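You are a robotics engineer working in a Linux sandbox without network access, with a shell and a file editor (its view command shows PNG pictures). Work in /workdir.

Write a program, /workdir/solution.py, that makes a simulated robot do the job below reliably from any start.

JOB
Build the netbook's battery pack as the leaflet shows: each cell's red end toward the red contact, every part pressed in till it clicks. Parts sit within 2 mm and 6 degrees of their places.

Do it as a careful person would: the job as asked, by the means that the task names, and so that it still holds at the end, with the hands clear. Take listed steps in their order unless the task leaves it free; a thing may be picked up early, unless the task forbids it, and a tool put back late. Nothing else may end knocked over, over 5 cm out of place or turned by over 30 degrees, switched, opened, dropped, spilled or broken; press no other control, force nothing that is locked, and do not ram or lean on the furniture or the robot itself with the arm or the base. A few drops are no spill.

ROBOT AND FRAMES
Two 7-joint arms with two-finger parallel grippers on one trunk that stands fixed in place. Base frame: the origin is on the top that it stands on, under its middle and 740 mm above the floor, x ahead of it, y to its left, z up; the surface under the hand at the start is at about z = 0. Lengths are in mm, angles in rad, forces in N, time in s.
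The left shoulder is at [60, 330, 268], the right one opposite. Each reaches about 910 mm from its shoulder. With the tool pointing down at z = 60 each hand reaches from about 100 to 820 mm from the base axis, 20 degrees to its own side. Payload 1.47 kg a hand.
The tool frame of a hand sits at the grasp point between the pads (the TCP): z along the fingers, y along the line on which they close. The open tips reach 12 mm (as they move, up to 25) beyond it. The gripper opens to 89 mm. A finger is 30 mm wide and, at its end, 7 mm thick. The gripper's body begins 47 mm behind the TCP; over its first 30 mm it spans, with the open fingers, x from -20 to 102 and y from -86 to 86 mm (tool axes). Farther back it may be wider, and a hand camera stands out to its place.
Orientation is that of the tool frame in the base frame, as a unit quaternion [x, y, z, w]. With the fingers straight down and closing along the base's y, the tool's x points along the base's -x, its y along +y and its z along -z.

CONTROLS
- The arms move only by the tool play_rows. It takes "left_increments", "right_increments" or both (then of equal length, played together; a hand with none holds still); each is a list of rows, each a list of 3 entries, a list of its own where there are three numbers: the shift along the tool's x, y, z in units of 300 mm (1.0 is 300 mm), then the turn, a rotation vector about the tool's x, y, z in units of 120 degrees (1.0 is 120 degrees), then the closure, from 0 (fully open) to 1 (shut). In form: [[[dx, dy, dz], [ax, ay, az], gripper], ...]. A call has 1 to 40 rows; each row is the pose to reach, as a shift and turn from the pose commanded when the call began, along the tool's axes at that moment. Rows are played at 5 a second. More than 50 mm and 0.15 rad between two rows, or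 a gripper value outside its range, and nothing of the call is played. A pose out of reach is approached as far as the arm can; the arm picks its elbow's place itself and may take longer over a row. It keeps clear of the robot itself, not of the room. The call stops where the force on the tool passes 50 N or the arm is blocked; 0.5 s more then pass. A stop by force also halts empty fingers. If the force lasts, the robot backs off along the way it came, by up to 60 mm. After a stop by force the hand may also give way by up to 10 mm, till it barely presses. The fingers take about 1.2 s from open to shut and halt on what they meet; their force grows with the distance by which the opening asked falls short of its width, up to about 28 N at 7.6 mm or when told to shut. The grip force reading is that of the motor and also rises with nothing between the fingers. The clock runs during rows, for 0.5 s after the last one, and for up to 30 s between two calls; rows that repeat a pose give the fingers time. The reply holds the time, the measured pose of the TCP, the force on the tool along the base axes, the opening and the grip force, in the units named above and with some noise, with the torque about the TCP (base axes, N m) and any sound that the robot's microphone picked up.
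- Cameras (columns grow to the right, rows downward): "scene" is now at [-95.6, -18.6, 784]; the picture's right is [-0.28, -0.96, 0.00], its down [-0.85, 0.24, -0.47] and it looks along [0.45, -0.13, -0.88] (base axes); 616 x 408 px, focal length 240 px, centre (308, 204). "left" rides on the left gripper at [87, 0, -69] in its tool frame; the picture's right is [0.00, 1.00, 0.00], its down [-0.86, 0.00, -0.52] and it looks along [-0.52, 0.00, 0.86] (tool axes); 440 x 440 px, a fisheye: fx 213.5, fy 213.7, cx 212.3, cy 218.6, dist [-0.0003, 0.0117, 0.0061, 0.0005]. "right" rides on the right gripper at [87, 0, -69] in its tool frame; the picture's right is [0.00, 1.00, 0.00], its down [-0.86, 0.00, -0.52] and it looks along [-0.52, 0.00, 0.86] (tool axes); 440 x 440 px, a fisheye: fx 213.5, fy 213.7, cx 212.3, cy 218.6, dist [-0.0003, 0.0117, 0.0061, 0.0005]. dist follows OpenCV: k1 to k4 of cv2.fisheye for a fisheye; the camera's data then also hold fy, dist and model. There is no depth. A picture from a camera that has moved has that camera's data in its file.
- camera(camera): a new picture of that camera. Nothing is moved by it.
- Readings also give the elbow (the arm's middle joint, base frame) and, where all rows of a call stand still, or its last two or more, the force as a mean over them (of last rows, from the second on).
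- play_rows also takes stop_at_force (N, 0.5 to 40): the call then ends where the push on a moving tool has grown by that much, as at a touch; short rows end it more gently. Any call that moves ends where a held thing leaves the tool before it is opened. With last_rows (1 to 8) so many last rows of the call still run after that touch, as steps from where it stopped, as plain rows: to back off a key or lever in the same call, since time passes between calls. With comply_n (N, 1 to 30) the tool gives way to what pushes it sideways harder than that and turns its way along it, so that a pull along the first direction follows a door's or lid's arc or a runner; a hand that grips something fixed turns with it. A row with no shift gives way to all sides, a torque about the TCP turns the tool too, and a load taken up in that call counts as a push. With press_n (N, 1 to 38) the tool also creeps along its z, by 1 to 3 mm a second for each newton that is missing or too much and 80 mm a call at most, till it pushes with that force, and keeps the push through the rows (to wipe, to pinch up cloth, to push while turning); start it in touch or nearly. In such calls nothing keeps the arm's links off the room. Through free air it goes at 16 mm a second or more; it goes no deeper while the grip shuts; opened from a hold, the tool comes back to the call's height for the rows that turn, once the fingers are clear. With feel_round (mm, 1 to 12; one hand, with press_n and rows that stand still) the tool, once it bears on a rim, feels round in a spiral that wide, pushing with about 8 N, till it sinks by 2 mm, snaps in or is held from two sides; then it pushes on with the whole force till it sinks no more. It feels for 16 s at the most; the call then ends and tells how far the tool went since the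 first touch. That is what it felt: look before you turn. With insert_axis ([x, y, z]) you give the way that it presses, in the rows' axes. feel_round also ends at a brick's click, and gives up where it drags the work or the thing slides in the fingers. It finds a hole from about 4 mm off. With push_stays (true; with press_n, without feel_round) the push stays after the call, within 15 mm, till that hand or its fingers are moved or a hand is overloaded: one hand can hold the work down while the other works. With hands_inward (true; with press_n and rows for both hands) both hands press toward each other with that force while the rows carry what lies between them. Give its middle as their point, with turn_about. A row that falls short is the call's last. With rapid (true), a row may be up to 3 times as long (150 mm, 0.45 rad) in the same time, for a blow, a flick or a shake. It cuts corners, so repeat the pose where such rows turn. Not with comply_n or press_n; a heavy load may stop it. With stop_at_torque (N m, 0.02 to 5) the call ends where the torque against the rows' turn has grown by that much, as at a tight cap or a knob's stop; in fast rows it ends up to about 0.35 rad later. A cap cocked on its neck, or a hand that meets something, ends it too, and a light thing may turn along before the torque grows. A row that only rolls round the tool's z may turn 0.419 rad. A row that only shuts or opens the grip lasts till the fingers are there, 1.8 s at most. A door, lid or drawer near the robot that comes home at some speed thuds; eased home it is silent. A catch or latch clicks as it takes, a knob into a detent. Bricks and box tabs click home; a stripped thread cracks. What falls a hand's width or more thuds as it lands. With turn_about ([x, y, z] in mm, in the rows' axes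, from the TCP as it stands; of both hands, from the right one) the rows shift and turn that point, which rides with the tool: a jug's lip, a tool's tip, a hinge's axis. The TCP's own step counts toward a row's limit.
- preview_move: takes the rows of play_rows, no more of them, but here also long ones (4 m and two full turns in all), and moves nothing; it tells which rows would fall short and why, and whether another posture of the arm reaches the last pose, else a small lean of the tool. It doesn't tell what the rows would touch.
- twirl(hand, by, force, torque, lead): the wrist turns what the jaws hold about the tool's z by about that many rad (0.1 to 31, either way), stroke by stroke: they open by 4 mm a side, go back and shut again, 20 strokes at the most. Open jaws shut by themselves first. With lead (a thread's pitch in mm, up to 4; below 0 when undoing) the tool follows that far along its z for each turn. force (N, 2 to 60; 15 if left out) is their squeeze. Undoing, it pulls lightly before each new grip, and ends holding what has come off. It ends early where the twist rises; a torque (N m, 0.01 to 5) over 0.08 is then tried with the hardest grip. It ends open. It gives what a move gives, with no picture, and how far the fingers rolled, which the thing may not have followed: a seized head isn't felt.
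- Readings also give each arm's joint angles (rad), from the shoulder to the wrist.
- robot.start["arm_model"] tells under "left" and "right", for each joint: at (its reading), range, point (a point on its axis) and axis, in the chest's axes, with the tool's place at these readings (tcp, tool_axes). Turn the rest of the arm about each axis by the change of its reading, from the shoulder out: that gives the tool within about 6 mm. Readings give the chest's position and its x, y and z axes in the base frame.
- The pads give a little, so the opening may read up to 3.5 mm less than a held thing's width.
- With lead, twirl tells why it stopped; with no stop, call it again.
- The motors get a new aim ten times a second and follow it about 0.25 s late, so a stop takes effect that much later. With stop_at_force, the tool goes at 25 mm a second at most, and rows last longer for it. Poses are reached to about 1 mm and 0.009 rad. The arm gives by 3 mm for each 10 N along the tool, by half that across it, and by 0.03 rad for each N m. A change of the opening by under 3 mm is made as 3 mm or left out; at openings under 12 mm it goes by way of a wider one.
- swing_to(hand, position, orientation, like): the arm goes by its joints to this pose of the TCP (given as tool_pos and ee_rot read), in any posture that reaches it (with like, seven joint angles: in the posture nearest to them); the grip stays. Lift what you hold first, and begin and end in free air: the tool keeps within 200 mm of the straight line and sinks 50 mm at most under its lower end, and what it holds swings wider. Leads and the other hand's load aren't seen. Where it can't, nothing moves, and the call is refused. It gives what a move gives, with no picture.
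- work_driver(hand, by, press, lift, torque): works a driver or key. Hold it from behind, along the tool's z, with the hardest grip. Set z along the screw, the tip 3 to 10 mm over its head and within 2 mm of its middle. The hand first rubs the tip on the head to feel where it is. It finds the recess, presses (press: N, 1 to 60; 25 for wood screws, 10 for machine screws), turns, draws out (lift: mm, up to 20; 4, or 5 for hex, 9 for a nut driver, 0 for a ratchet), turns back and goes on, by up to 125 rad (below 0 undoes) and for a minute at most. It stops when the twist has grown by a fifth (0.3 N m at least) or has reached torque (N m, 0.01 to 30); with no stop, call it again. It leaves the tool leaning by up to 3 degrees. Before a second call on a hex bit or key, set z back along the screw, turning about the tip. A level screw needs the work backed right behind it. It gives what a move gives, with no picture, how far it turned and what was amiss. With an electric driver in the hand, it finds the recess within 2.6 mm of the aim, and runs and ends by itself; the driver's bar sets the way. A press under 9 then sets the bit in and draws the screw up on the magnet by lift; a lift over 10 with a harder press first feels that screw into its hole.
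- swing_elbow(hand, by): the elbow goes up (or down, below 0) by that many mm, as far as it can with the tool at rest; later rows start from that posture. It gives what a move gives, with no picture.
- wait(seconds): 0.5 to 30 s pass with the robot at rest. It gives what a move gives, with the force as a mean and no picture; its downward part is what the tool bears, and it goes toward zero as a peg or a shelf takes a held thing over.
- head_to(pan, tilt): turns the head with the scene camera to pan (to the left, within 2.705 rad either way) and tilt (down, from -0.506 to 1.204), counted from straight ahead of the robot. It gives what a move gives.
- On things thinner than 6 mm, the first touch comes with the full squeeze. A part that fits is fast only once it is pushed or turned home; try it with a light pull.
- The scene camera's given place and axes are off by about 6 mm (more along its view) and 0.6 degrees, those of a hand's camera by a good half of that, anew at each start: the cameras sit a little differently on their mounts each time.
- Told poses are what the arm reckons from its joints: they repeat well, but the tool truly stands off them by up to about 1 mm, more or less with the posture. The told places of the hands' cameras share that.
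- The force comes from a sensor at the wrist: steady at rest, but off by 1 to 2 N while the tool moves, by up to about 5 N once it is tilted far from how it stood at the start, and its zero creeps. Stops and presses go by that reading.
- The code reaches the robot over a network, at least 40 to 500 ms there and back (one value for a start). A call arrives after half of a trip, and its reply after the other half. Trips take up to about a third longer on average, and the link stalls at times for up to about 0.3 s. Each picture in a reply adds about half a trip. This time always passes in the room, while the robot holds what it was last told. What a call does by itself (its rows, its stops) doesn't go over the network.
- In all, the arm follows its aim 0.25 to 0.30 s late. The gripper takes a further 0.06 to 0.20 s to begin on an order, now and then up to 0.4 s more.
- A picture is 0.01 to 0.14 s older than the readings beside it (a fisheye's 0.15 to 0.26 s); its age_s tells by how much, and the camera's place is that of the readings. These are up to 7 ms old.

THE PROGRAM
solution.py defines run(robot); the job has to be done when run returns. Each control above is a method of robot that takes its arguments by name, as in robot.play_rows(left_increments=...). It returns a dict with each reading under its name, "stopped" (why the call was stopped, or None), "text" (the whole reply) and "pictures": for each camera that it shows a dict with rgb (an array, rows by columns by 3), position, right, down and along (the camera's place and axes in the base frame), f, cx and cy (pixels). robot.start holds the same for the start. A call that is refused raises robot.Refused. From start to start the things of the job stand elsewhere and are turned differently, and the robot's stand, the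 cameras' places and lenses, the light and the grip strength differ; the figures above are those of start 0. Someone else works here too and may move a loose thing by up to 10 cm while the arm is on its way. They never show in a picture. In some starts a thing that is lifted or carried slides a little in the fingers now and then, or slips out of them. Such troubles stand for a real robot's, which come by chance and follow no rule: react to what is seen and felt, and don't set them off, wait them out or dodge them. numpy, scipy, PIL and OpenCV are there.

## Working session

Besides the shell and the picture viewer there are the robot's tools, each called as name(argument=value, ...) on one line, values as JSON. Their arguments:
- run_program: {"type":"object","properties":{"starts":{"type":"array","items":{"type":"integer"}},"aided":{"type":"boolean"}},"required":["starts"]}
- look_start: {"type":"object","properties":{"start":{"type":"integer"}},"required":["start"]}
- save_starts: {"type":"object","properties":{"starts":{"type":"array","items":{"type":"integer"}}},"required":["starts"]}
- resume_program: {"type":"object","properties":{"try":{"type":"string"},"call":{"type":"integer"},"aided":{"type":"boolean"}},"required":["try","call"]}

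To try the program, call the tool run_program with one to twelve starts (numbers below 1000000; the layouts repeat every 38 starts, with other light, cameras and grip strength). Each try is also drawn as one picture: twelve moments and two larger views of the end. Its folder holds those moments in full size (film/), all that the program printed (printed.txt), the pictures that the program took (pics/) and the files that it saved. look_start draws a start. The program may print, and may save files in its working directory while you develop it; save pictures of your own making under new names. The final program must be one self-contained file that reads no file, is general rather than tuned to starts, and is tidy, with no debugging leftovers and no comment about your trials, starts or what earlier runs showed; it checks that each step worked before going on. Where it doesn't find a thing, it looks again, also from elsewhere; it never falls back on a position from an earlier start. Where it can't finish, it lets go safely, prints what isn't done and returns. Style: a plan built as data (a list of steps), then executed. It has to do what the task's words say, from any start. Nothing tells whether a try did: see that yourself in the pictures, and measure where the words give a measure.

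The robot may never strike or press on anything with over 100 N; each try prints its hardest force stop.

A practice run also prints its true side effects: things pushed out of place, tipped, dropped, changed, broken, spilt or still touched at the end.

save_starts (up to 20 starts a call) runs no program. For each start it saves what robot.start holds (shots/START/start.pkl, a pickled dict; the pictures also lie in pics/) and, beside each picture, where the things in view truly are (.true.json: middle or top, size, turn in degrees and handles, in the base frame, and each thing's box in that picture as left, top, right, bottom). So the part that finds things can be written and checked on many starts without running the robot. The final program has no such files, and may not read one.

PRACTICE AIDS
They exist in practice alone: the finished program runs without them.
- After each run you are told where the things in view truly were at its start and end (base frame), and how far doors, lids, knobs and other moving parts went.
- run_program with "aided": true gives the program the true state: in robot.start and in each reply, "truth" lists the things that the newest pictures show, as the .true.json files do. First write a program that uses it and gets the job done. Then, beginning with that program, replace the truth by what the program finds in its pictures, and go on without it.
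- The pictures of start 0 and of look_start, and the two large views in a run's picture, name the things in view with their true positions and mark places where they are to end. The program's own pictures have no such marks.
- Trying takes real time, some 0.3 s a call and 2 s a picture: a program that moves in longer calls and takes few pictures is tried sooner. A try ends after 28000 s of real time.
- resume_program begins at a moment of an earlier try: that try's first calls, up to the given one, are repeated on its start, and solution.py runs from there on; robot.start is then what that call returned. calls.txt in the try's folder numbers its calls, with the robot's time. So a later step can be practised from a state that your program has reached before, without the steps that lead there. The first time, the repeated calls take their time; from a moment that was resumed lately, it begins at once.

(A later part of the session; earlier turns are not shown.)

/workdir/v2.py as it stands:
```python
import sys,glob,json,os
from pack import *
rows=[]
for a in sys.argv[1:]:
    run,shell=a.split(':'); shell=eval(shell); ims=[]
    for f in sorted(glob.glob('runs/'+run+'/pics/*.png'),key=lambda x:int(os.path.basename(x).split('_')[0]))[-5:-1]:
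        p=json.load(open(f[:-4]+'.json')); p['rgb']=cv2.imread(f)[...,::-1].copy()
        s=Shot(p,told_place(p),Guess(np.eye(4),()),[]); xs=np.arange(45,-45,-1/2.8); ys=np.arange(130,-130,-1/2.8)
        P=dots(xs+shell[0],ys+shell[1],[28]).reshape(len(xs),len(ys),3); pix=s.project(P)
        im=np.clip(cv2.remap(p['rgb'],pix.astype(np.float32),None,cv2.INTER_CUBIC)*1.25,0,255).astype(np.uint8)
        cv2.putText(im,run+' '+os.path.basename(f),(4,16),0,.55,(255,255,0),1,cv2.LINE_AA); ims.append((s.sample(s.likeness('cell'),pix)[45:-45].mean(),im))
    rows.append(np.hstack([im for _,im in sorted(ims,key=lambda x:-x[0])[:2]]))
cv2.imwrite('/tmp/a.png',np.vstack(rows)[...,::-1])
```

run_program(starts=[353,354,355,356,357,358,359,360,361,362,375,379])

```text
start 353: the program ran to its end; ended at 1206 s after 740 calls; force stops 0; side effects: none; picture: runs/052_start353/film.png
truly, at the start (base frame, mm): black contact middle [488.0, 50.0, 15.0], turned 2.0 degrees; link contact middle [466.0, 169.0, 15.0], turned -118.0 degrees; link contact middle [361.0, 308.0, 15.0], turned 57.0 degrees; red contact middle [354.0, 356.0, 15.0], turned 146.0 degrees; lithium cell middle [424.0, -190.0, 26.0], turned -90.0 degrees; lithium cell middle [450.0, -340.0, 21.0], turned -88.0 degrees; lithium cell middle [349.0, -190.0, 26.0], turned -90.0 degrees; lithium cell middle [373.0, -344.0, 21.0], turned 87.0 degrees; lithium cell middle [171.0, -107.0, 16.0], turned -160.0 degrees; lithium cell middle [260.0, -235.0, 21.0], turned -40.0 degrees; protection board middle [495.0, 354.0, 14.0], turned 173.0 degrees; blade connector middle [244.0, 362.0, 15.0], turned -24.0 degrees; battery lid middle [440.0, 5.0, 19.0], turned -90.0 degrees; battery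 shell middle [330.0, 5.0, 23.0], turned -90.0 degrees; battery leaflet middle [609.0, 2.0, 133.0], turned -91.0 degrees; green work board middle [340.0, 5.0, 10.0], turned -90.0 degrees
truly, at the end (base frame, mm): battery lid middle [330.0, 5.0, 29.0], turned -90.0 degrees
protection board: pressed in
blade connector: pressed in
black contact: pressed in
red contact: pressed in
left link: pressed in
right link: pressed in
left back cell: pressed in
middle back cell: pressed in
right back cell: pressed in
left front cell: pressed in
middle front cell: pressed in
right front cell: pressed in
lid: pressed in

start 354: the program ran to its end; ended at 1481 s after 812 calls; force stops 0; side effects: none; picture: runs/052_start354/film.png
truly, at the start (base frame, mm): black contact middle [303.0, 97.0, 15.0], turned -46.0 degrees; link contact middle [450.0, 30.0, 10.0], turned -1.0 degrees; link contact middle [440.0, 248.0, 15.0], turned -5.0 degrees; red contact middle [383.0, 276.0, 15.0], turned 83.0 degrees; lithium cell middle [340.0, -222.0, 21.0], turned 165.0 degrees; lithium cell middle [386.0, -450.0, 21.0], turned 3.0 degrees; lithium cell middle [265.0, -289.0, 21.0], turned 89.0 degrees; lithium cell middle [322.0, -453.0, 21.0], turned -93.0 degrees; lithium cell middle [157.0, -421.0, 21.0], turned -152.0 degrees; lithium cell middle [116.0, -223.0, 9.0], turned -63.0 degrees; protection board middle [296.0, 237.0, 15.0], turned 133.0 degrees; blade connector middle [199.0, -35.0, 15.0], turned 58.0 degrees; battery lid middle [390.0, -95.0, 19.0], turned -90.0 degrees; battery leaflet middle [556.0, -86.0, 133.0], turned -90.0 degrees; battery shell middle [280.0, -95.0, 23.0], turned -90.0 degrees; green work board middle [290.0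, -95.0, 10.0], turned -90.0 degrees
truly, at the end (base frame, mm): black contact middle [286.0, 12.0, 24.0], turned -90.0 degrees; link contact middle [286.0, -131.0, 24.0], turned 90.0 degrees; link contact middle [286.0, -59.0, 24.0], turned -90.0 degrees; red contact middle [286.0, -202.0, 24.0], turned 90.0 degrees; lithium cell middle [297.0, -24.0, 23.0], turned -90.0 degrees; lithium cell middle [297.0, -95.0, 23.0], turned -90.0 degrees; lithium cell middle [275.0, -24.0, 23.0], turned -90.0 degrees; lithium cell middle [297.0, -167.0, 23.0], turned -90.0 degrees; lithium cell middle [275.0, -95.0, 23.0], turned -90.0 degrees; lithium cell middle [275.0, -167.0, 23.0], turned -90.0 degrees; battery lid middle [280.0, -95.0, 29.0], turned -90.0 degrees
protection board: pressed in
blade connector: pressed in
black contact: pressed in
red contact: pressed in
left link: pressed in
right link: the fingers met something beside the yellow contact
right link: pressed in
left back cell: pressed in
middle back cell: pressed in
right back cell: pressed in
left front cell: pressed in
middle front cell: pressed in
right front cell: pressed in
lid: pressed in

start 355: the program ran to its end; ended at 1269 s after 750 calls; force stops 0; side effects: none; picture: runs/052_start355/film.png
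truly, at the start (base frame, mm): black contact middle [363.0, 19.0, 15.0], turned 18.0 degrees; link contact middle [472.0, 6.0, 15.0], turned -159.0 degrees; link contact middle [497.0, 171.0, 11.0], turned 0.0 degrees; red contact middle [441.0, 249.0, 10.0], turned 90.0 degrees; lithium cell middle [469.0, -314.0, 21.0], turned 52.0 degrees; lithium cell middle [399.0, -365.0, 21.0], turned 100.0 degrees; lithium cell middle [349.0, -340.0, 26.0], turned -90.0 degrees; lithium cell middle [481.0, -385.0, 21.0], turned -11.0 degrees; lithium cell middle [202.0, -322.0, 21.0], turned 161.0 degrees; lithium cell middle [207.0, -235.0, 21.0], turned 71.0 degrees; protection board middle [325.0, 100.0, 25.0], turned -90.0 degrees; blade connector middle [269.0, -72.0, 15.0], turned -70.0 degrees; battery lid middle [440.0, -145.0, 19.0], turned -90.0 degrees; battery leaflet middle [605.0, -145.0, 133.0], turned -90.0 degrees; battery shell middle [330.0, -145.0, 23.0], turned -90.0 degrees; green work board middle [340.0, -145.0, 10.0], turned -90.0 degrees
truly, at the end (base frame, mm): black contact middle [335.0, -38.0, 24.0], turned 90.0 degrees; link contact middle [335.0, -109.0, 24.0], turned 89.0 degrees; link contact middle [335.0, -181.0, 24.0], turned 90.0 degrees; red contact middle [335.0, -252.0, 24.0], turned 90.0 degrees; lithium cell middle [347.0, -73.0, 23.0], turned -90.0 degrees; lithium cell middle [324.0, -216.0, 23.0], turned -90.0 degrees; lithium cell middle [324.0, -145.0, 23.0], turned -90.0 degrees; lithium cell middle [347.0, -216.0, 23.0], turned -90.0 degrees; lithium cell middle [324.0, -73.0, 23.0], turned -90.0 degrees; lithium cell middle [347.0, -145.0, 23.0], turned -90.0 degrees; battery lid middle [330.0, -145.0, 29.0], turned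 -90.0 degrees; battery shell middle [330.0, -145.0, 23.0], turned -90.0 degrees
protection board: pressed in
blade connector: pressed in
black contact: pressed in
red contact: the fingers missed the red contact
red contact: pressed in
left link: pressed in
right link: pressed in
left back cell: pressed in
middle back cell: pressed in
right back cell: the cell slipped out of the right hand
right back cell: pressed in
left front cell: pressed in
middle front cell: pressed in
right front cell: pressed in
lid: pressed in

start 356: the program ran to its end; ended at 1427 s after 731 calls; force stops 0; side effects: none; picture: runs/052_start356/film.png
truly, at the start (base frame, mm): black contact middle [324.0, 121.0, 15.0], turned -64.0 degrees; link contact middle [453.0, 150.0, 15.0], turned 135.0 degrees; link contact middle [446.0, 239.0, 15.0], turned 18.0 degrees; red contact middle [482.0, 255.0, 15.0], turned 0.0 degrees; lithium cell middle [440.0, -198.0, 21.0], turned 155.0 degrees; lithium cell middle [483.0, -381.0, 21.0], turned -103.0 degrees; lithium cell middle [323.0, -211.0, 21.0], turned 26.0 degrees; lithium cell middle [410.0, -415.0, 21.0], turned 174.0 degrees; lithium cell middle [203.0, -298.0, 21.0], turned -113.0 degrees; lithium cell middle [226.0, -86.0, 21.0], turned 37.0 degrees; protection board middle [310.0, 312.0, 15.0], turned -35.0 degrees; blade connector middle [209.0, 87.0, 15.0], turned 135.0 degrees; battery lid middle [440.0, -45.0, 19.0], turned -90.0 degrees; battery shell middle [330.0, -45.0, 23.0], turned -90.0 degrees; battery leaflet middle [613.0, -55.0, 133.0], turned -89.0 degrees; green work board middle [340.0, -45.0, 10.0], turned -90.0 degrees
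truly, at the end (base frame, mm): black contact middle [336.0, 62.0, 24.0], turned -90.0 degrees; link contact middle [336.0, -9.0, 24.0], turned -91.0 degrees; link contact middle [336.0, -81.0, 24.0], turned -90.0 degrees; red contact middle [336.0, -152.0, 24.0], turned 90.0 degrees; lithium cell middle [325.0, -45.0, 23.0], turned -90.0 degrees; lithium cell middle [347.0, -116.0, 23.0], turned -90.0 degrees; lithium cell middle [325.0, -116.0, 23.0], turned -90.0 degrees; lithium cell middle [347.0, 27.0, 23.0], turned -90.0 degrees; lithium cell middle [325.0, 27.0, 23.0], turned -90.0 degrees; lithium cell middle [347.0, -45.0, 23.0], turned -90.0 degrees; battery lid middle [330.0, -45.0, 29.0], turned -90.0 degrees
protection board: pressed in
blade connector: pressed in
black contact: pressed in
red contact: pressed in
left link: pressed in
right link: the fingers missed the yellow contact
right link: pressed in
left back cell: pressed in
middle back cell: pressed in
right back cell: pressed in
left front cell: pressed in
middle front cell: pressed in
right front cell: pressed in
lid: pressed in

start 357: the program ran to its end; ended at 1406 s after 812 calls; force stops 0; side effects: none; picture: runs/052_start357/film.png
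truly, at the start (base frame, mm): black contact middle [373.0, 196.0, 15.0], turned -171.0 degrees; link contact middle [289.0, 170.0, 15.0], turned -48.0 degrees; link contact middle [490.0, 305.0, 15.0], turned 0.0 degrees; red contact middle [422.0, 380.0, 15.0], turned 83.0 degrees; lithium cell middle [461.0, -178.0, 21.0], turned -121.0 degrees; lithium cell middle [316.0, -358.0, 21.0], turned -98.0 degrees; lithium cell middle [326.0, -152.0, 21.0], turned 37.0 degrees; lithium cell middle [288.0, -234.0, 21.0], turned -161.0 degrees; lithium cell middle [155.0, -127.0, 9.0], turned 145.0 degrees; lithium cell middle [237.0, -68.0, 21.0], turned -96.0 degrees; protection board middle [428.0, 250.0, 15.0], turned -176.0 degrees; blade connector middle [164.0, 3.0, 3.0], turned -19.0 degrees; battery lid middle [440.0, 5.0, 19.0], turned -90.0 degrees; battery shell middle [330.0, 5.0, 23.0], turned -90.0 degrees; green work board middle [340.0, 5.0, 10.0], turned -90.0 degrees; battery leaflet middle [610.0, -16.0, 133.0], turned -90.0 degrees
truly, at the end (base frame, mm): battery lid middle [330.0, 4.0, 29.0], turned -90.0 degrees
protection board: pressed in
blade connector: the blade connector leaves the other hand no room
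blade connector: the fingers missed the blade connector
blade connector: pressed in
black contact: pressed in
red contact: pressed in
left link: pressed in
right link: pressed in
left back cell: pressed in
middle back cell: pressed in
right back cell: pressed in
left front cell: pressed in
middle front cell: pressed in
right front cell: pressed in
lid: pressed in

start 358: the program ran to its end; ended at 1418 s after 756 calls; force stops 1, the hardest at 50 N; side effects: none; picture: runs/052_start358/film.png
truly, at the start (base frame, mm): black contact middle [280.0, 113.0, 15.0], turned -6.0 degrees; link contact middle [352.0, 146.0, 15.0], turned -95.0 degrees; link contact middle [351.0, 345.0, 11.0], turned 90.0 degrees; red contact middle [294.0, 277.0, 15.0], turned -140.0 degrees; lithium cell middle [406.0, -221.0, 21.0], turned 126.0 degrees; lithium cell middle [271.0, -417.0, 21.0], turned 161.0 degrees; lithium cell middle [310.0, -182.0, 21.0], turned 18.0 degrees; lithium cell middle [406.0, -337.0, 21.0], turned 77.0 degrees; lithium cell middle [112.0, -114.0, 15.0], turned -26.0 degrees; lithium cell middle [162.0, -145.0, 21.0], turned 179.0 degrees; protection board middle [258.0, 331.0, 15.0], turned 173.0 degrees; blade connector middle [141.0, 263.0, 15.0], turned 25.0 degrees; battery lid middle [390.0, -45.0, 19.0], turned -90.0 degrees; battery leaflet middle [560.0, -30.0, 133.0], turned -90.0 degrees; battery shell middle [280.0, -45.0, 23.0], turned -90.0 degrees; green work board middle [290.0, -45.0, 10.0], turned -90.0 degrees
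truly, at the end (base frame, mm): black contact middle [285.0, 62.0, 24.0], turned -89.0 degrees; link contact middle [286.0, -81.0, 24.0], turned -90.0 degrees; link contact middle [285.0, -9.0, 24.0], turned -90.0 degrees; red contact middle [286.0, -152.0, 24.0], turned 91.0 degrees; lithium cell middle [274.0, -45.0, 23.0], turned -90.0 degrees; lithium cell middle [297.0, -45.0, 23.0], turned -90.0 degrees; lithium cell middle [275.0, -117.0, 23.0], turned -90.0 degrees; lithium cell middle [274.0, 26.0, 23.0], turned -89.0 degrees; lithium cell middle [297.0, -116.0, 23.0], turned -90.0 degrees; lithium cell middle [296.0, 27.0, 23.0], turned -89.0 degrees; battery lid middle [280.0, -45.0, 29.0], turned -90.0 degrees
protection board: pressed in
blade connector: the left hand cannot get there
blade connector: pressed in
black contact: pressed in
red contact: pressed in
left link: pressed in
right link: pressed in
left back cell: pressed in
middle back cell: the cell slipped out of the right hand
middle back cell: pressed in
right back cell: pressed in
left front cell: pressed in
middle front cell: pressed in
right front cell: pressed in
lid: pressed in

start 359: the program ran to its end; ended at 1244 s after 778 calls; force stops 0; side effects: none; picture: runs/052_start359/film.png
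truly, at the start (base frame, mm): black contact middle [467.0, 249.0, 15.0], turned -64.0 degrees; link contact middle [381.0, 254.0, 15.0], turned 3.0 degrees; link contact middle [451.0, 360.0, 15.0], turned 158.0 degrees; red contact middle [335.0, 426.0, 15.0], turned 80.0 degrees; lithium cell middle [396.0, -106.0, 21.0], turned -112.0 degrees; lithium cell middle [454.0, -295.0, 21.0], turned 168.0 degrees; lithium cell middle [349.0, -140.0, 26.0], turned -90.0 degrees; lithium cell middle [294.0, -311.0, 21.0], turned 99.0 degrees; lithium cell middle [151.0, -162.0, 9.0], turned -19.0 degrees; lithium cell middle [169.0, -14.0, 9.0], turned -73.0 degrees; protection board middle [450.0, 435.0, 15.0], turned 2.0 degrees; blade connector middle [198.0, 169.0, 15.0], turned 103.0 degrees; battery lid middle [440.0, 55.0, 19.0], turned -90.0 degrees; battery leaflet middle [614.0, 46.0, 133.0], turned -89.0 degrees; green work board middle [340.0, 55.0, 10.0], turned -90.0 degrees; battery shell middle [330.0, 55.0, 23.0], turned -90.0 degrees
truly, at the end (base frame, mm): battery lid middle [330.0, 55.0, 29.0], turned -90.0 degrees
protection board: pressed in
blade connector: pressed in
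black contact: pressed in
red contact: pressed in
left link: pressed in
right link: the fingers missed the yellow contact
right link: the fingers missed the yellow contact
right link: pressed in
left back cell: pressed in
middle back cell: pressed in
right back cell: pressed in
left front cell: pressed in
middle front cell: pressed in
right front cell: pressed in
lid: pressed in

start 360: the program ran to its end; ended at 1254 s after 731 calls; force stops 0; side effects: none; picture: runs/052_start360/film.png
truly, at the start (base frame, mm): black contact middle [380.0, 174.0, 15.0], turned -1.0 degrees; link contact middle [415.0, 175.0, 25.0], turned -90.0 degrees; link contact middle [409.0, 340.0, 13.0], turned 90.0 degrees; red contact middle [374.0, 280.0, 15.0], turned -23.0 degrees; lithium cell middle [457.0, -210.0, 21.0], turned -116.0 degrees; lithium cell middle [437.0, -380.0, 21.0], turned -163.0 degrees; lithium cell middle [344.0, -182.0, 21.0], turned -162.0 degrees; lithium cell middle [411.0, -483.0, 9.0], turned -180.0 degrees; lithium cell middle [239.0, 59.0, 21.0], turned -49.0 degrees; lithium cell middle [201.0, -204.0, 21.0], turned -8.0 degrees; protection board middle [300.0, 225.0, 15.0], turned 78.0 degrees; blade connector middle [193.0, 163.0, 15.0], turned 160.0 degrees; battery lid middle [440.0, -45.0, 19.0], turned -90.0 degrees; battery leaflet middle [609.0, -41.0, 133.0], turned -91.0 degrees; battery shell middle [330.0, -45.0, 23.0], turned -90.0 degrees; green work board middle [340.0, -45.0, 10.0], turned -90.0 degrees
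truly, at the end (base frame, mm): black contact middle [336.0, 62.0, 24.0], turned 90.0 degrees; link contact middle [336.0, -9.0, 24.0], turned 90.0 degrees; link contact middle [336.0, -81.0, 24.0], turned 90.0 degrees; red contact middle [336.0, -152.0, 24.0], turned 90.0 degrees; lithium cell middle [325.0, 26.0, 23.0], turned -90.0 degrees; lithium cell middle [325.0, -45.0, 23.0], turned -90.0 degrees; lithium cell middle [325.0, -117.0, 23.0], turned -90.0 degrees; lithium cell middle [347.0, 26.0, 23.0], turned -90.0 degrees; lithium cell middle [347.0, -45.0, 23.0], turned -90.0 degrees; lithium cell middle [347.0, -117.0, 23.0], turned -90.0 degrees; battery lid middle [331.0, -45.0, 29.0], turned -90.0 degrees
protection board: pressed in
blade connector: pressed in
black contact: pressed in
red contact: pressed in
left link: pressed in
right link: pressed in
left back cell: pressed in
middle back cell: pressed in
right back cell: pressed in
left front cell: pressed in
middle front cell: pressed in
right front cell: pressed in
lid: pressed in

start 361: the program ran to its end; ended at 1384 s after 748 calls; force stops 0; side effects: none; picture: runs/052_start361/film.png
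truly, at the start (base frame, mm): black contact middle [384.0, 95.0, 15.0], turned 161.0 degrees; link contact middle [468.0, 223.0, 15.0], turned 42.0 degrees; link contact middle [486.0, 277.0, 15.0], turned 8.0 degrees; red contact middle [496.0, 364.0, 12.0], turned 0.0 degrees; lithium cell middle [465.0, -158.0, 21.0], turned 131.0 degrees; lithium cell middle [482.0, -369.0, 21.0], turned -42.0 degrees; lithium cell middle [319.0, -176.0, 21.0], turned 99.0 degrees; lithium cell middle [410.0, -225.0, 21.0], turned 152.0 degrees; lithium cell middle [223.0, -132.0, 21.0], turned 170.0 degrees; lithium cell middle [175.0, -261.0, 17.0], turned 172.0 degrees; protection board middle [300.0, 380.0, 15.0], turned -41.0 degrees; blade connector middle [215.0, 90.0, 15.0], turned 163.0 degrees; battery lid middle [440.0, 5.0, 19.0], turned -90.0 degrees; battery leaflet middle [605.0, 5.0, 133.0], turned -90.0 degrees; battery shell middle [330.0, 5.0, 23.0], turned -90.0 degrees; green work board middle [340.0, 5.0, 10.0], turned -90.0 degrees
truly, at the end (base frame, mm): battery lid middle [330.0, 5.0, 29.0], turned -90.0 degrees
protection board: pressed in
blade connector: pressed in
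black contact: pressed in
red contact: pressed in
left link: pressed in
right link: pressed in
left back cell: pressed in
middle back cell: pressed in
right back cell: pressed in
left front cell: pressed in
middle front cell: pressed in
right front cell: pressed in
lid: pressed in

start 362: the program ran to its end; ended at 1419 s after 707 calls; force stops 0; side effects: none; picture: runs/052_start362/film.png
truly, at the start (base frame, mm): black contact middle [383.0, 247.0, 15.0], turned -88.0 degrees; link contact middle [475.0, 214.0, 15.0], turned -113.0 degrees; link contact middle [440.0, 452.0, 3.0], turned 55.0 degrees; red contact middle [439.0, 343.0, 15.0], turned 68.0 degrees; lithium cell middle [424.0, -140.0, 26.0], turned -90.0 degrees; lithium cell middle [484.0, -218.0, 21.0], turned 116.0 degrees; lithium cell middle [349.0, -140.0, 26.0], turned -90.0 degrees; lithium cell middle [327.0, -286.0, 21.0], turned 103.0 degrees; lithium cell middle [225.0, -139.0, 21.0], turned 110.0 degrees; lithium cell middle [237.0, -288.0, 21.0], turned -66.0 degrees; protection board middle [348.0, 345.0, 15.0], turned -74.0 degrees; blade connector middle [196.0, 192.0, 15.0], turned 36.0 degrees; battery lid middle [440.0, 55.0, 19.0], turned -90.0 degrees; battery leaflet middle [605.0, 55.0, 133.0], turned -90.0 degrees; battery shell middle [330.0, 55.0, 23.0], turned -90.0 degrees; green work board middle [340.0, 55.0, 10.0], turned -90.0 degrees
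truly, at the end (base frame, mm): battery lid middle [330.0, 55.0, 29.0], turned -90.0 degrees
protection board: pressed in
blade connector: pressed in
black contact: pressed in
red contact: pressed in
left link: pressed in
right link: pressed in
left back cell: pressed in
middle back cell: pressed in
right back cell: pressed in
left front cell: pressed in
middle front cell: pressed in
right front cell: pressed in
lid: pressed in

start 375: the program ran to its end; ended at 1180 s after 711 calls; force stops 0; side effects: none; picture: runs/052_start375/film.png
truly, at the start (base frame, mm): black contact middle [390.0, 103.0, 15.0], turned -133.0 degrees; link contact middle [468.0, 86.0, 15.0], turned 29.0 degrees; link contact middle [368.0, 229.0, 15.0], turned -61.0 degrees; red contact middle [468.0, 217.0, 15.0], turned -122.0 degrees; lithium cell middle [460.0, -308.0, 21.0], turned -112.0 degrees; lithium cell middle [448.0, -450.0, 21.0], turned -137.0 degrees; lithium cell middle [373.0, -272.0, 21.0], turned -89.0 degrees; lithium cell middle [289.0, -551.0, 9.0], turned 132.0 degrees; lithium cell middle [224.0, -179.0, 21.0], turned 166.0 degrees; lithium cell middle [198.0, -289.0, 21.0], turned -149.0 degrees; protection board middle [400.0, 284.0, 15.0], turned 172.0 degrees; blade connector middle [181.0, 82.0, 12.0], turned -165.0 degrees; battery lid middle [440.0, -95.0, 19.0], turned -90.0 degrees; battery leaflet middle [605.0, -95.0, 133.0], turned -90.0 degrees; battery shell middle [330.0, -95.0, 23.0], turned -90.0 degrees; green work board middle [340.0, -95.0, 10.0], turned -90.0 degrees
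truly, at the end (base frame, mm): black contact middle [336.0, 12.0, 24.0], turned -90.0 degrees; link contact middle [336.0, -59.0, 24.0], turned 90.0 degrees; link contact middle [336.0, -131.0, 24.0], turned 90.0 degrees; red contact middle [336.0, -202.0, 24.0], turned 89.0 degrees; lithium cell middle [325.0, -95.0, 23.0], turned -90.0 degrees; lithium cell middle [347.0, -95.0, 23.0], turned -90.0 degrees; lithium cell middle [325.0, -166.0, 23.0], turned -90.0 degrees; lithium cell middle [347.0, -166.0, 23.0], turned -90.0 degrees; lithium cell middle [325.0, -23.0, 23.0], turned -90.0 degrees; lithium cell middle [347.0, -23.0, 23.0], turned -90.0 degrees; battery lid middle [331.0, -95.0, 29.0], turned -90.0 degrees
protection board: pressed in
blade connector: pressed in
black contact: pressed in
red contact: pressed in
left link: pressed in
right link: pressed in
left back cell: pressed in
middle back cell: pressed in
right back cell: pressed in
left front cell: pressed in
middle front cell: pressed in
right front cell: pressed in
lid: pressed in

start 379: the program ran to its end; ended at 1584 s after 852 calls; force stops 0; side effects: none; picture: runs/052_start379/film.png
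truly, at the start (base frame, mm): black contact middle [312.0, 6.0, 15.0], turned 63.0 degrees; link contact middle [375.0, 70.0, 15.0], turned 164.0 degrees; link contact middle [471.0, 183.0, 15.0], turned -85.0 degrees; red contact middle [356.0, 223.0, 15.0], turned 87.0 degrees; lithium cell middle [424.0, -340.0, 26.0], turned -90.0 degrees; lithium cell middle [409.0, -521.0, 21.0], turned -15.0 degrees; lithium cell middle [349.0, -340.0, 26.0], turned -90.0 degrees; lithium cell middle [320.0, -487.0, 21.0], turned -111.0 degrees; lithium cell middle [161.0, -412.0, 15.0], turned 22.0 degrees; lithium cell middle [209.0, -339.0, 21.0], turned 59.0 degrees; protection board middle [492.0, 122.0, 15.0], turned 31.0 degrees; blade connector middle [223.0, -148.0, 15.0], turned 38.0 degrees; battery lid middle [440.0, -145.0, 19.0], turned -90.0 degrees; battery leaflet middle [605.0, -145.0, 133.0], turned -90.0 degrees; battery shell middle [330.0, -145.0, 23.0], turned -90.0 degrees; green work board middle [340.0, -145.0, 10.0], turned -90.0 degrees
truly, at the end (base frame, mm): black contact middle [336.0, -38.0, 24.0], turned -90.0 degrees; link contact middle [336.0, -109.0, 24.0], turned 90.0 degrees; link contact middle [336.0, -181.0, 24.0], turned 90.0 degrees; red contact middle [336.0, -252.0, 24.0], turned 91.0 degrees; lithium cell middle [325.0, -74.0, 23.0], turned -90.0 degrees; lithium cell middle [347.0, -74.0, 23.0], turned -90.0 degrees; lithium cell middle [325.0, -145.0, 23.0], turned -90.0 degrees; lithium cell middle [347.0, -217.0, 23.0], turned -90.0 degrees; lithium cell middle [325.0, -217.0, 23.0], turned -90.0 degrees; lithium cell middle [347.0, -145.0, 23.0], turned -90.0 degrees; battery lid middle [330.0, -145.0, 29.0],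 turned -90.0 degrees; battery shell middle [330.0, -145.0, 23.0], turned -90.0 degrees
protection board: pressed in
blade connector: pressed in
black contact: pressed in
red contact: pressed in
left link: pressed in
right link: pressed in
left back cell: pressed in
middle back cell: pressed in
right back cell: pressed in
left front cell: pressed in
middle front cell: pressed in
right front cell: the cell slipped out of the right hand
right front cell: the fingers met something beside the cell
right front cell: the fingers met something beside the cell
right front cell: the fingers met something beside the cell
right front cell: the fingers cannot get at the cell
right front cell: the fingers met something beside the cell
right front cell: pressed in
lid: pressed in
```

```bash
cd /workdir && ls runs | grep 052; python3 v1.py 052_353:330,5 052_357:330,5 052_359:330,55 052_361:330,5 052_362:330,55 052_354:280,-95 052_355:330,-145 052_356:330,-45 052_358:280,-45 052_360:330,-45 052_375:330,-95 052_379:330,-145; ls runs/052_353
```

```text
052_start353
052_start354
052_start355
052_start356
052_start357
052_start358
052_start359
052_start360
052_start361
052_start362
052_start375
052_start379Traceback (most recent call last):
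  File "/workdir/v1.py", line 17, in <module>
    ims=[topview('runs/'+a.split(':')[0],eval(a.split(':')[1])) for a in sys.argv[1:]]
         ~~~~~~~^^^^^^^^^^^^^^^^^^^^^^^^^^^^^^^^^^^^^^^^^^^^^^^
  File "/workdir/v1.py", line 15, in topview
    im=np.clip(best[1]*1.25,0,255).astype(np.uint8); cv2.putText(im,os.path.basename(run)+' '+best[2],(4,16),0,.55,(255,255,0),1,cv2.LINE_AA); return im
               ~~~~^^^
TypeError: 'NoneType' object is not subscriptable
ls: cannot access 'runs/052_353': No such file or directory
```

View /tmp/a.png

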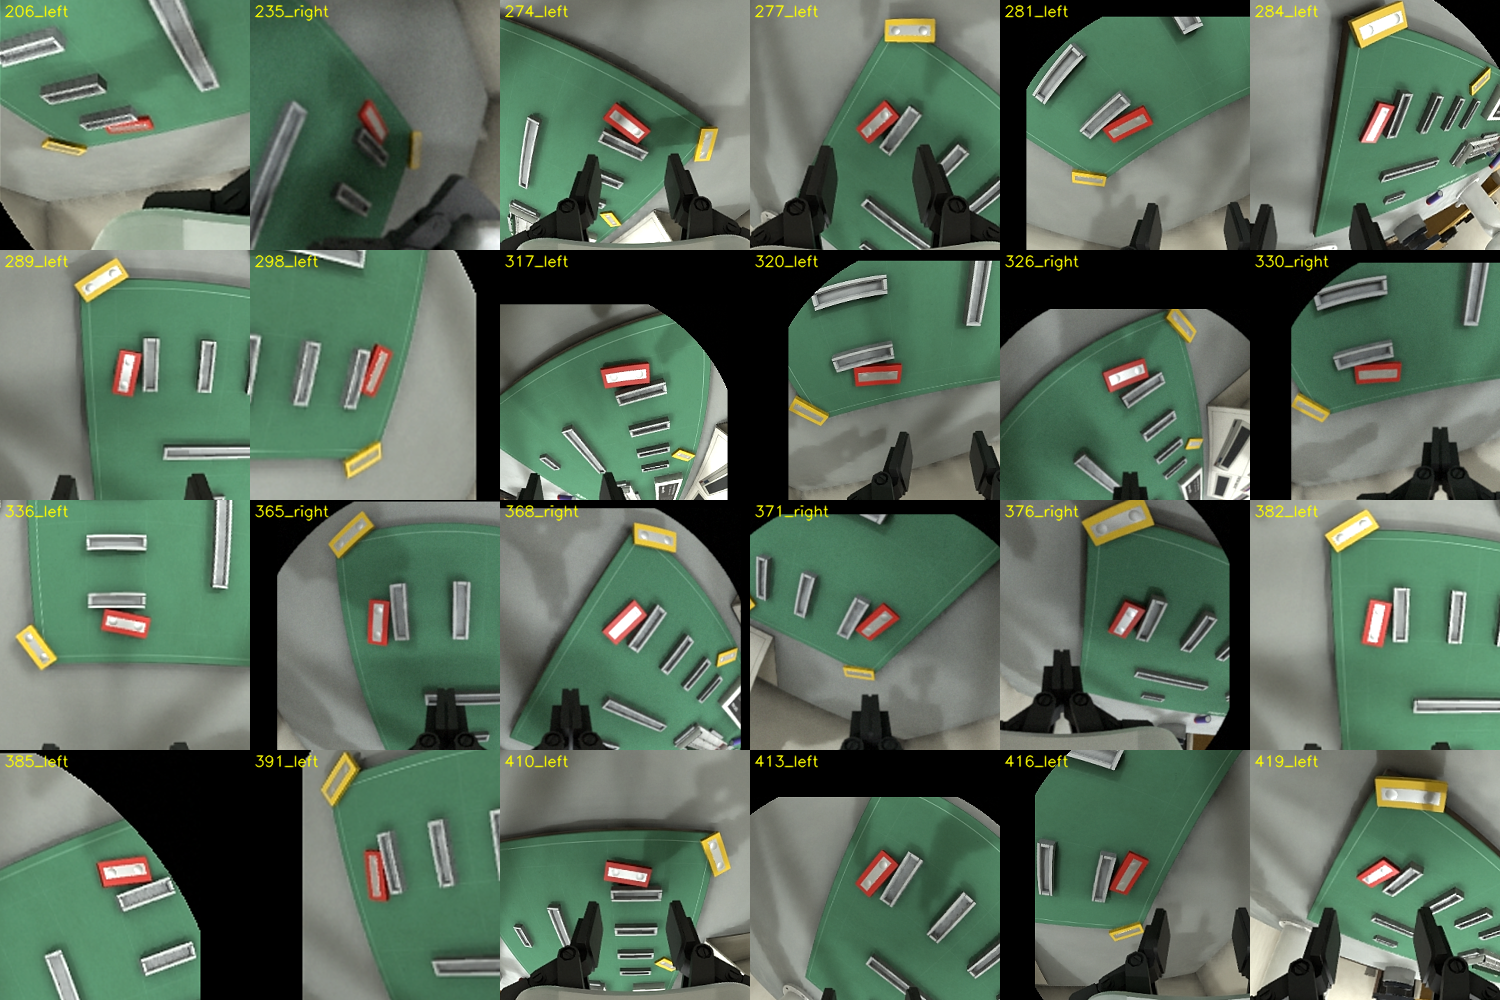

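```bash
cd /workdir && rm -f /tmp/a.png; python3 v1.py 052_start353:330,5 052_start357:330,5 052_start359:330,55 052_start361:330,5 052_start362:330,55 052_start354:280,-95 052_start355:330,-145 052_start356:330,-45 052_start358:280,-45 052_start360:330,-45 052_start375:330,-95 052_start379:330,-145; ls runs/052_start353; ls runs/052_start353/pics | tail -8
```

```text
calls.txt
film
film.png
pics
printed.txt
solution.py
757_left.json
757_left.png
761_left.json
761_left.png
770_right.json
770_right.png
772_left.json
772_left.png
```

View /tmp/a.png

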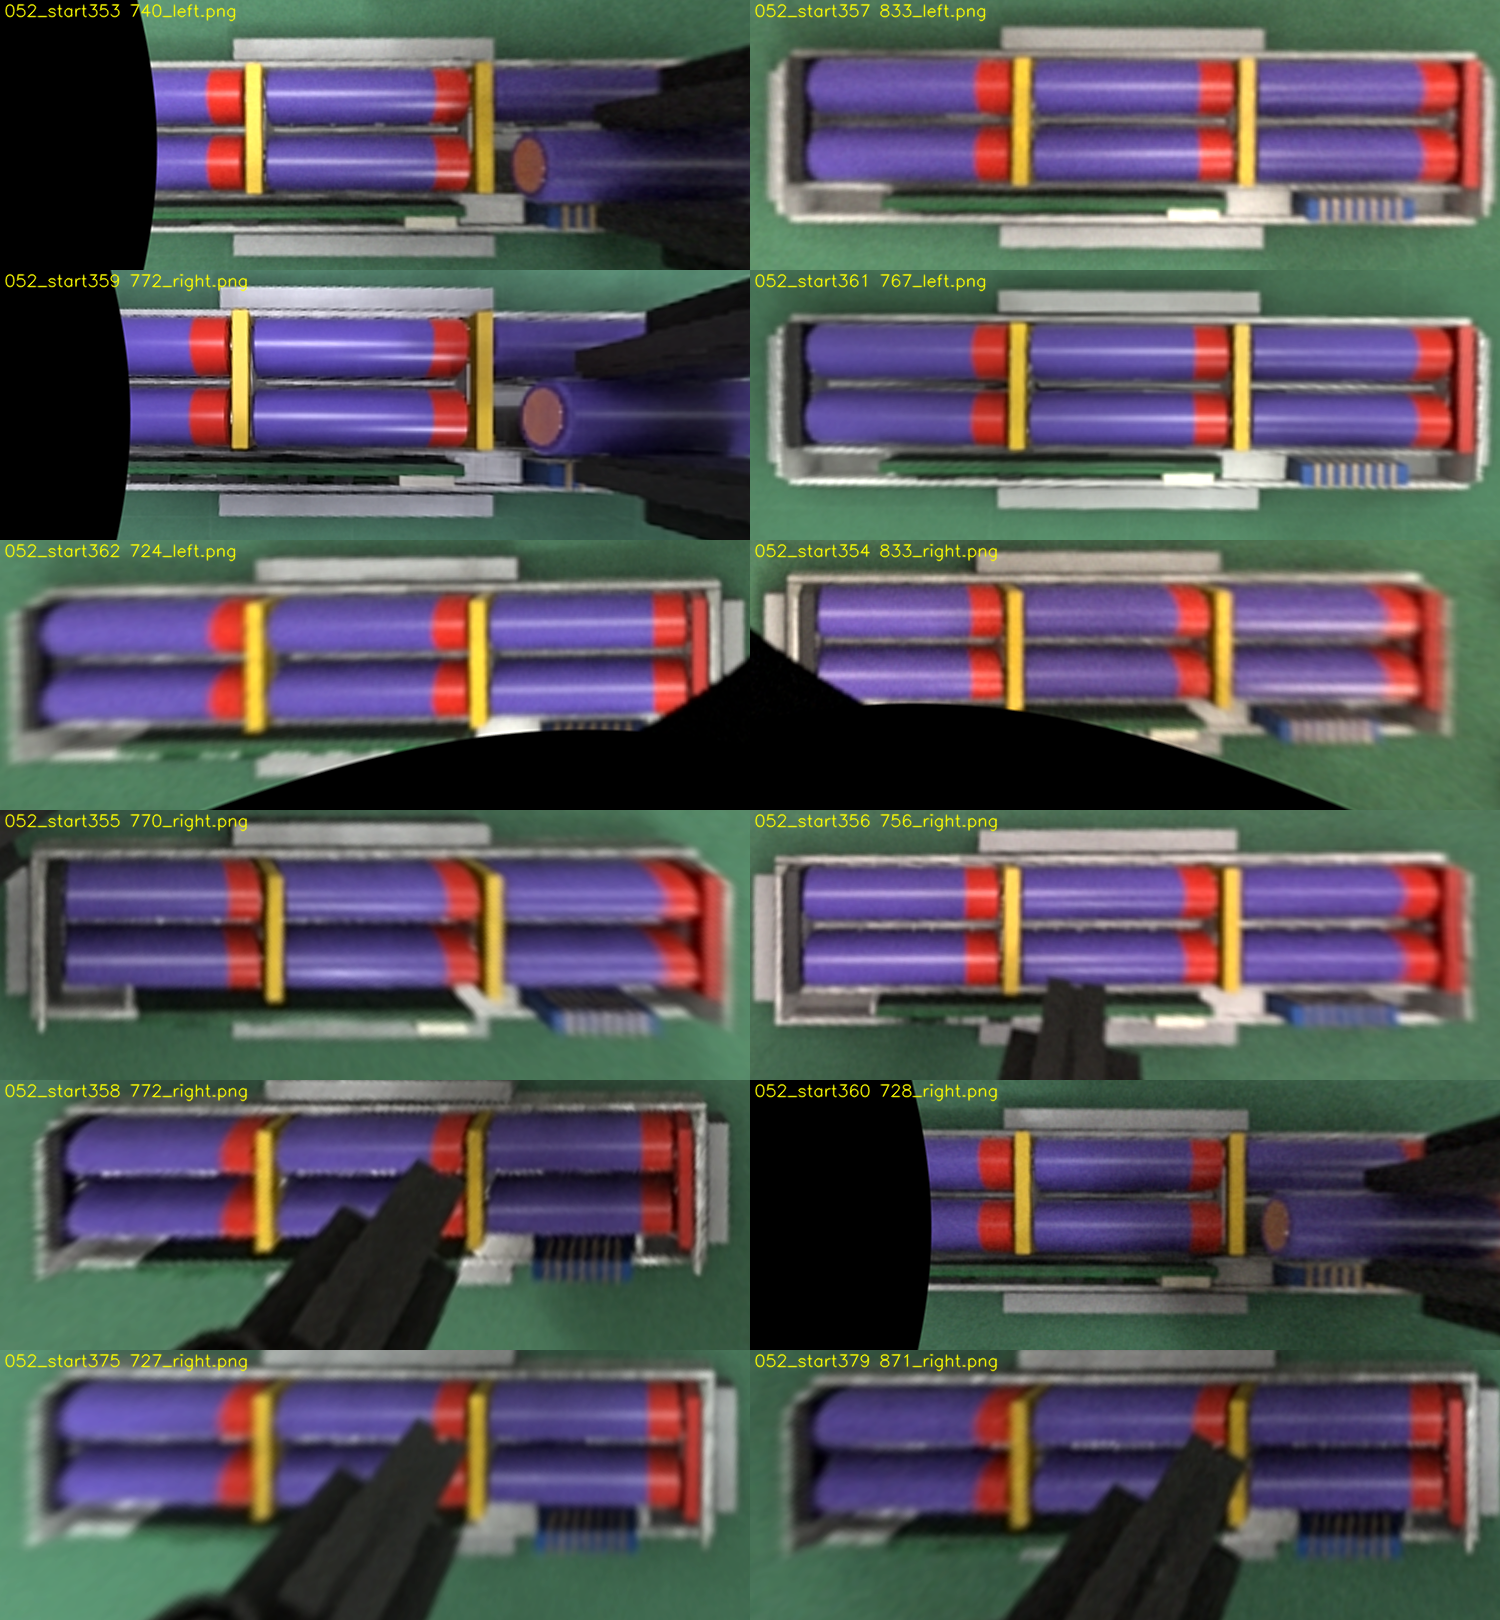

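```bash
cd /workdir && rm -f /tmp/a.png; python3 v2.py 052_start353:330,5 052_start359:330,55 052_start360:330,-45 052_start362:330,55; for s in 353 354 355 356 357 358 359 360 361 362 375 379; do echo "== $s: $(md5sum < runs/052_start$s/solution.py | cut -c1-8) pressed: $(grep -c 'pressed in' runs/052_start$s/printed.txt)"; grep -v 'pressed in' runs/052_start$s/printed.txt | head -12; done
```

```text
== 353: 7a6b5183 pressed: 13
== 354: 7a6b5183 pressed: 13
right link: the fingers met something beside the yellow contact
== 355: 7a6b5183 pressed: 13
red contact: the fingers missed the red contact
right back cell: the cell slipped out of the right hand
== 356: 7a6b5183 pressed: 13
right link: the fingers missed the yellow contact
== 357: 7a6b5183 pressed: 13
blade connector: the blade connector leaves the other hand no room
blade connector: the fingers missed the blade connector
== 358: 7a6b5183 pressed: 13
blade connector: the left hand cannot get there
middle back cell: the cell slipped out of the right hand
== 359: 7a6b5183 pressed: 13
right link: the fingers missed the yellow contact
right link: the fingers missed the yellow contact
== 360: 7a6b5183 pressed: 13
== 361: 7a6b5183 pressed: 13
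== 362: 7a6b5183 pressed: 13
== 375: 7a6b5183 pressed: 13
== 379: 7a6b5183 pressed: 13
right front cell: the cell slipped out of the right hand
right front cell: the fingers met something beside the cell
right front cell: the fingers met something beside the cell
right front cell: the fingers met something beside the cell
right front cell: the fingers cannot get at the cell
right front cell: the fingers met something beside the cell
```

View /tmp/a.png

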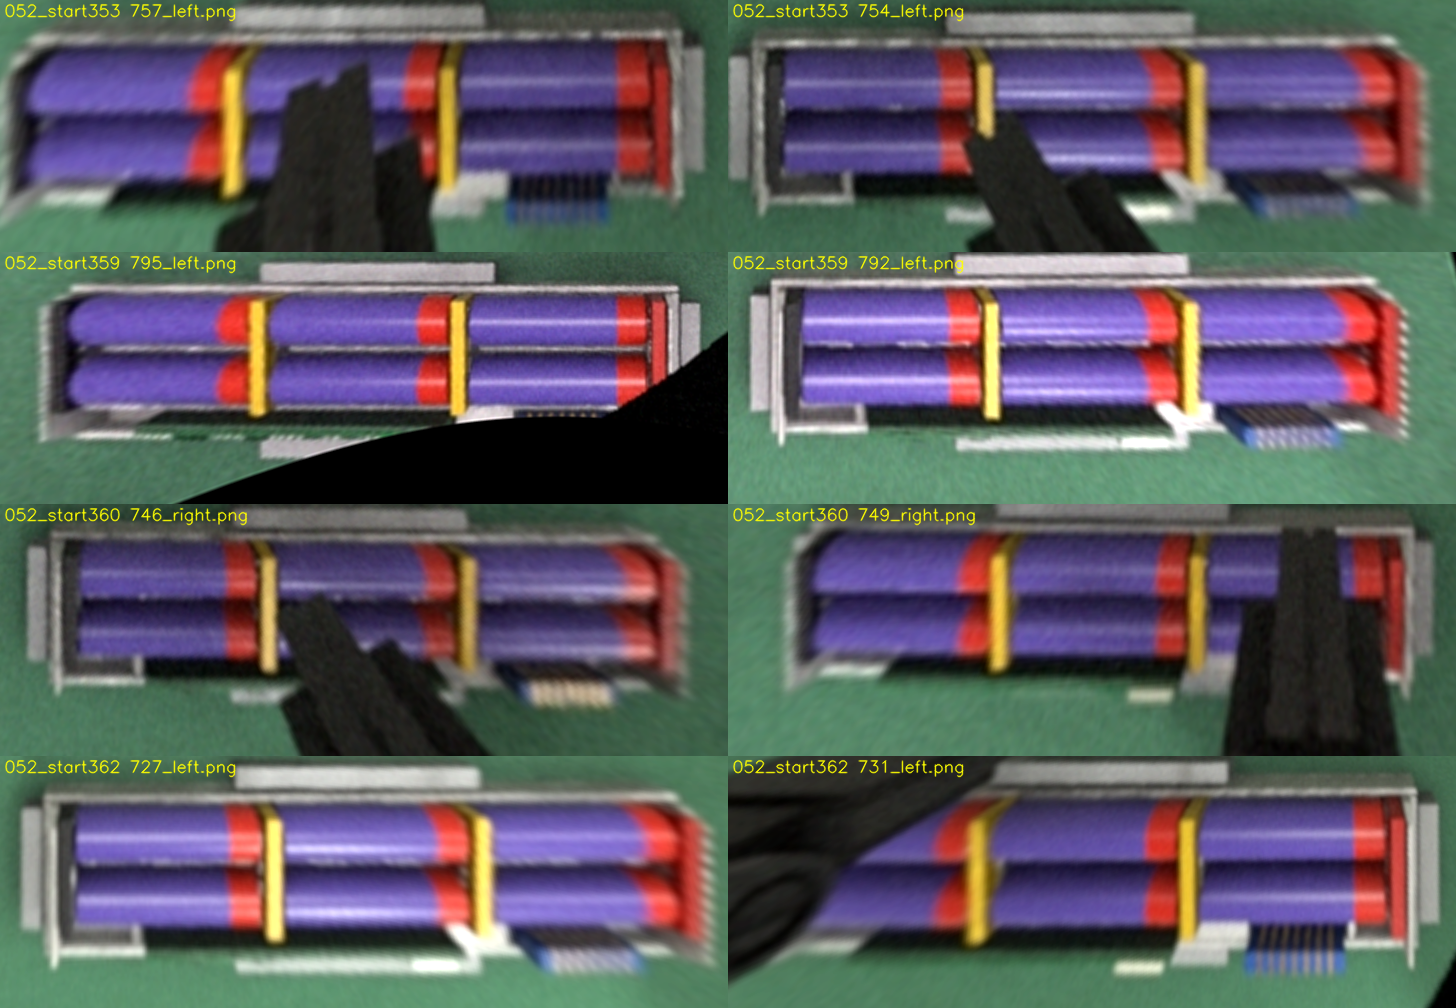

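```bash
cd /workdir && wc -l solution.py && python3 -m py_compile solution.py && grep -nE '^(import|from) ' solution.py; echo ---; grep -niE 'open\(|imread|imwrite|pickle|np\.load|np\.save|truth|debug|TODO|trial|earlier run|start [0-9]' solution.py; echo ---; grep -n 'print(' solution.py; md5sum solution.py final_052.py
```

```text
1638 solution.py
6:import itertools
7:from contextlib import suppress
8:from dataclasses import dataclass
9:from functools import cache, partial, reduce
11:import cv2
12:import numpy as np
13:from numpy import radians
14:from numpy.linalg import inv, norm
15:from scipy import ndimage
16:from scipy.spatial import ConvexHull
17:from scipy.spatial.transform import Rotation
---
---
1615:            print(f'{steps[0].name}: {setback}')
1627:        print('nothing is done: the work board is not to be seen')
1630:        print(f'{steps.pop(0).name}: pressed in')
1638:        print('not done:', ', '.join(step.name for step in steps))
7a6b518391a1ef50de6cf9ecbccbd0ad  solution.py
7a6b518391a1ef50de6cf9ecbccbd0ad  final_052.py
```

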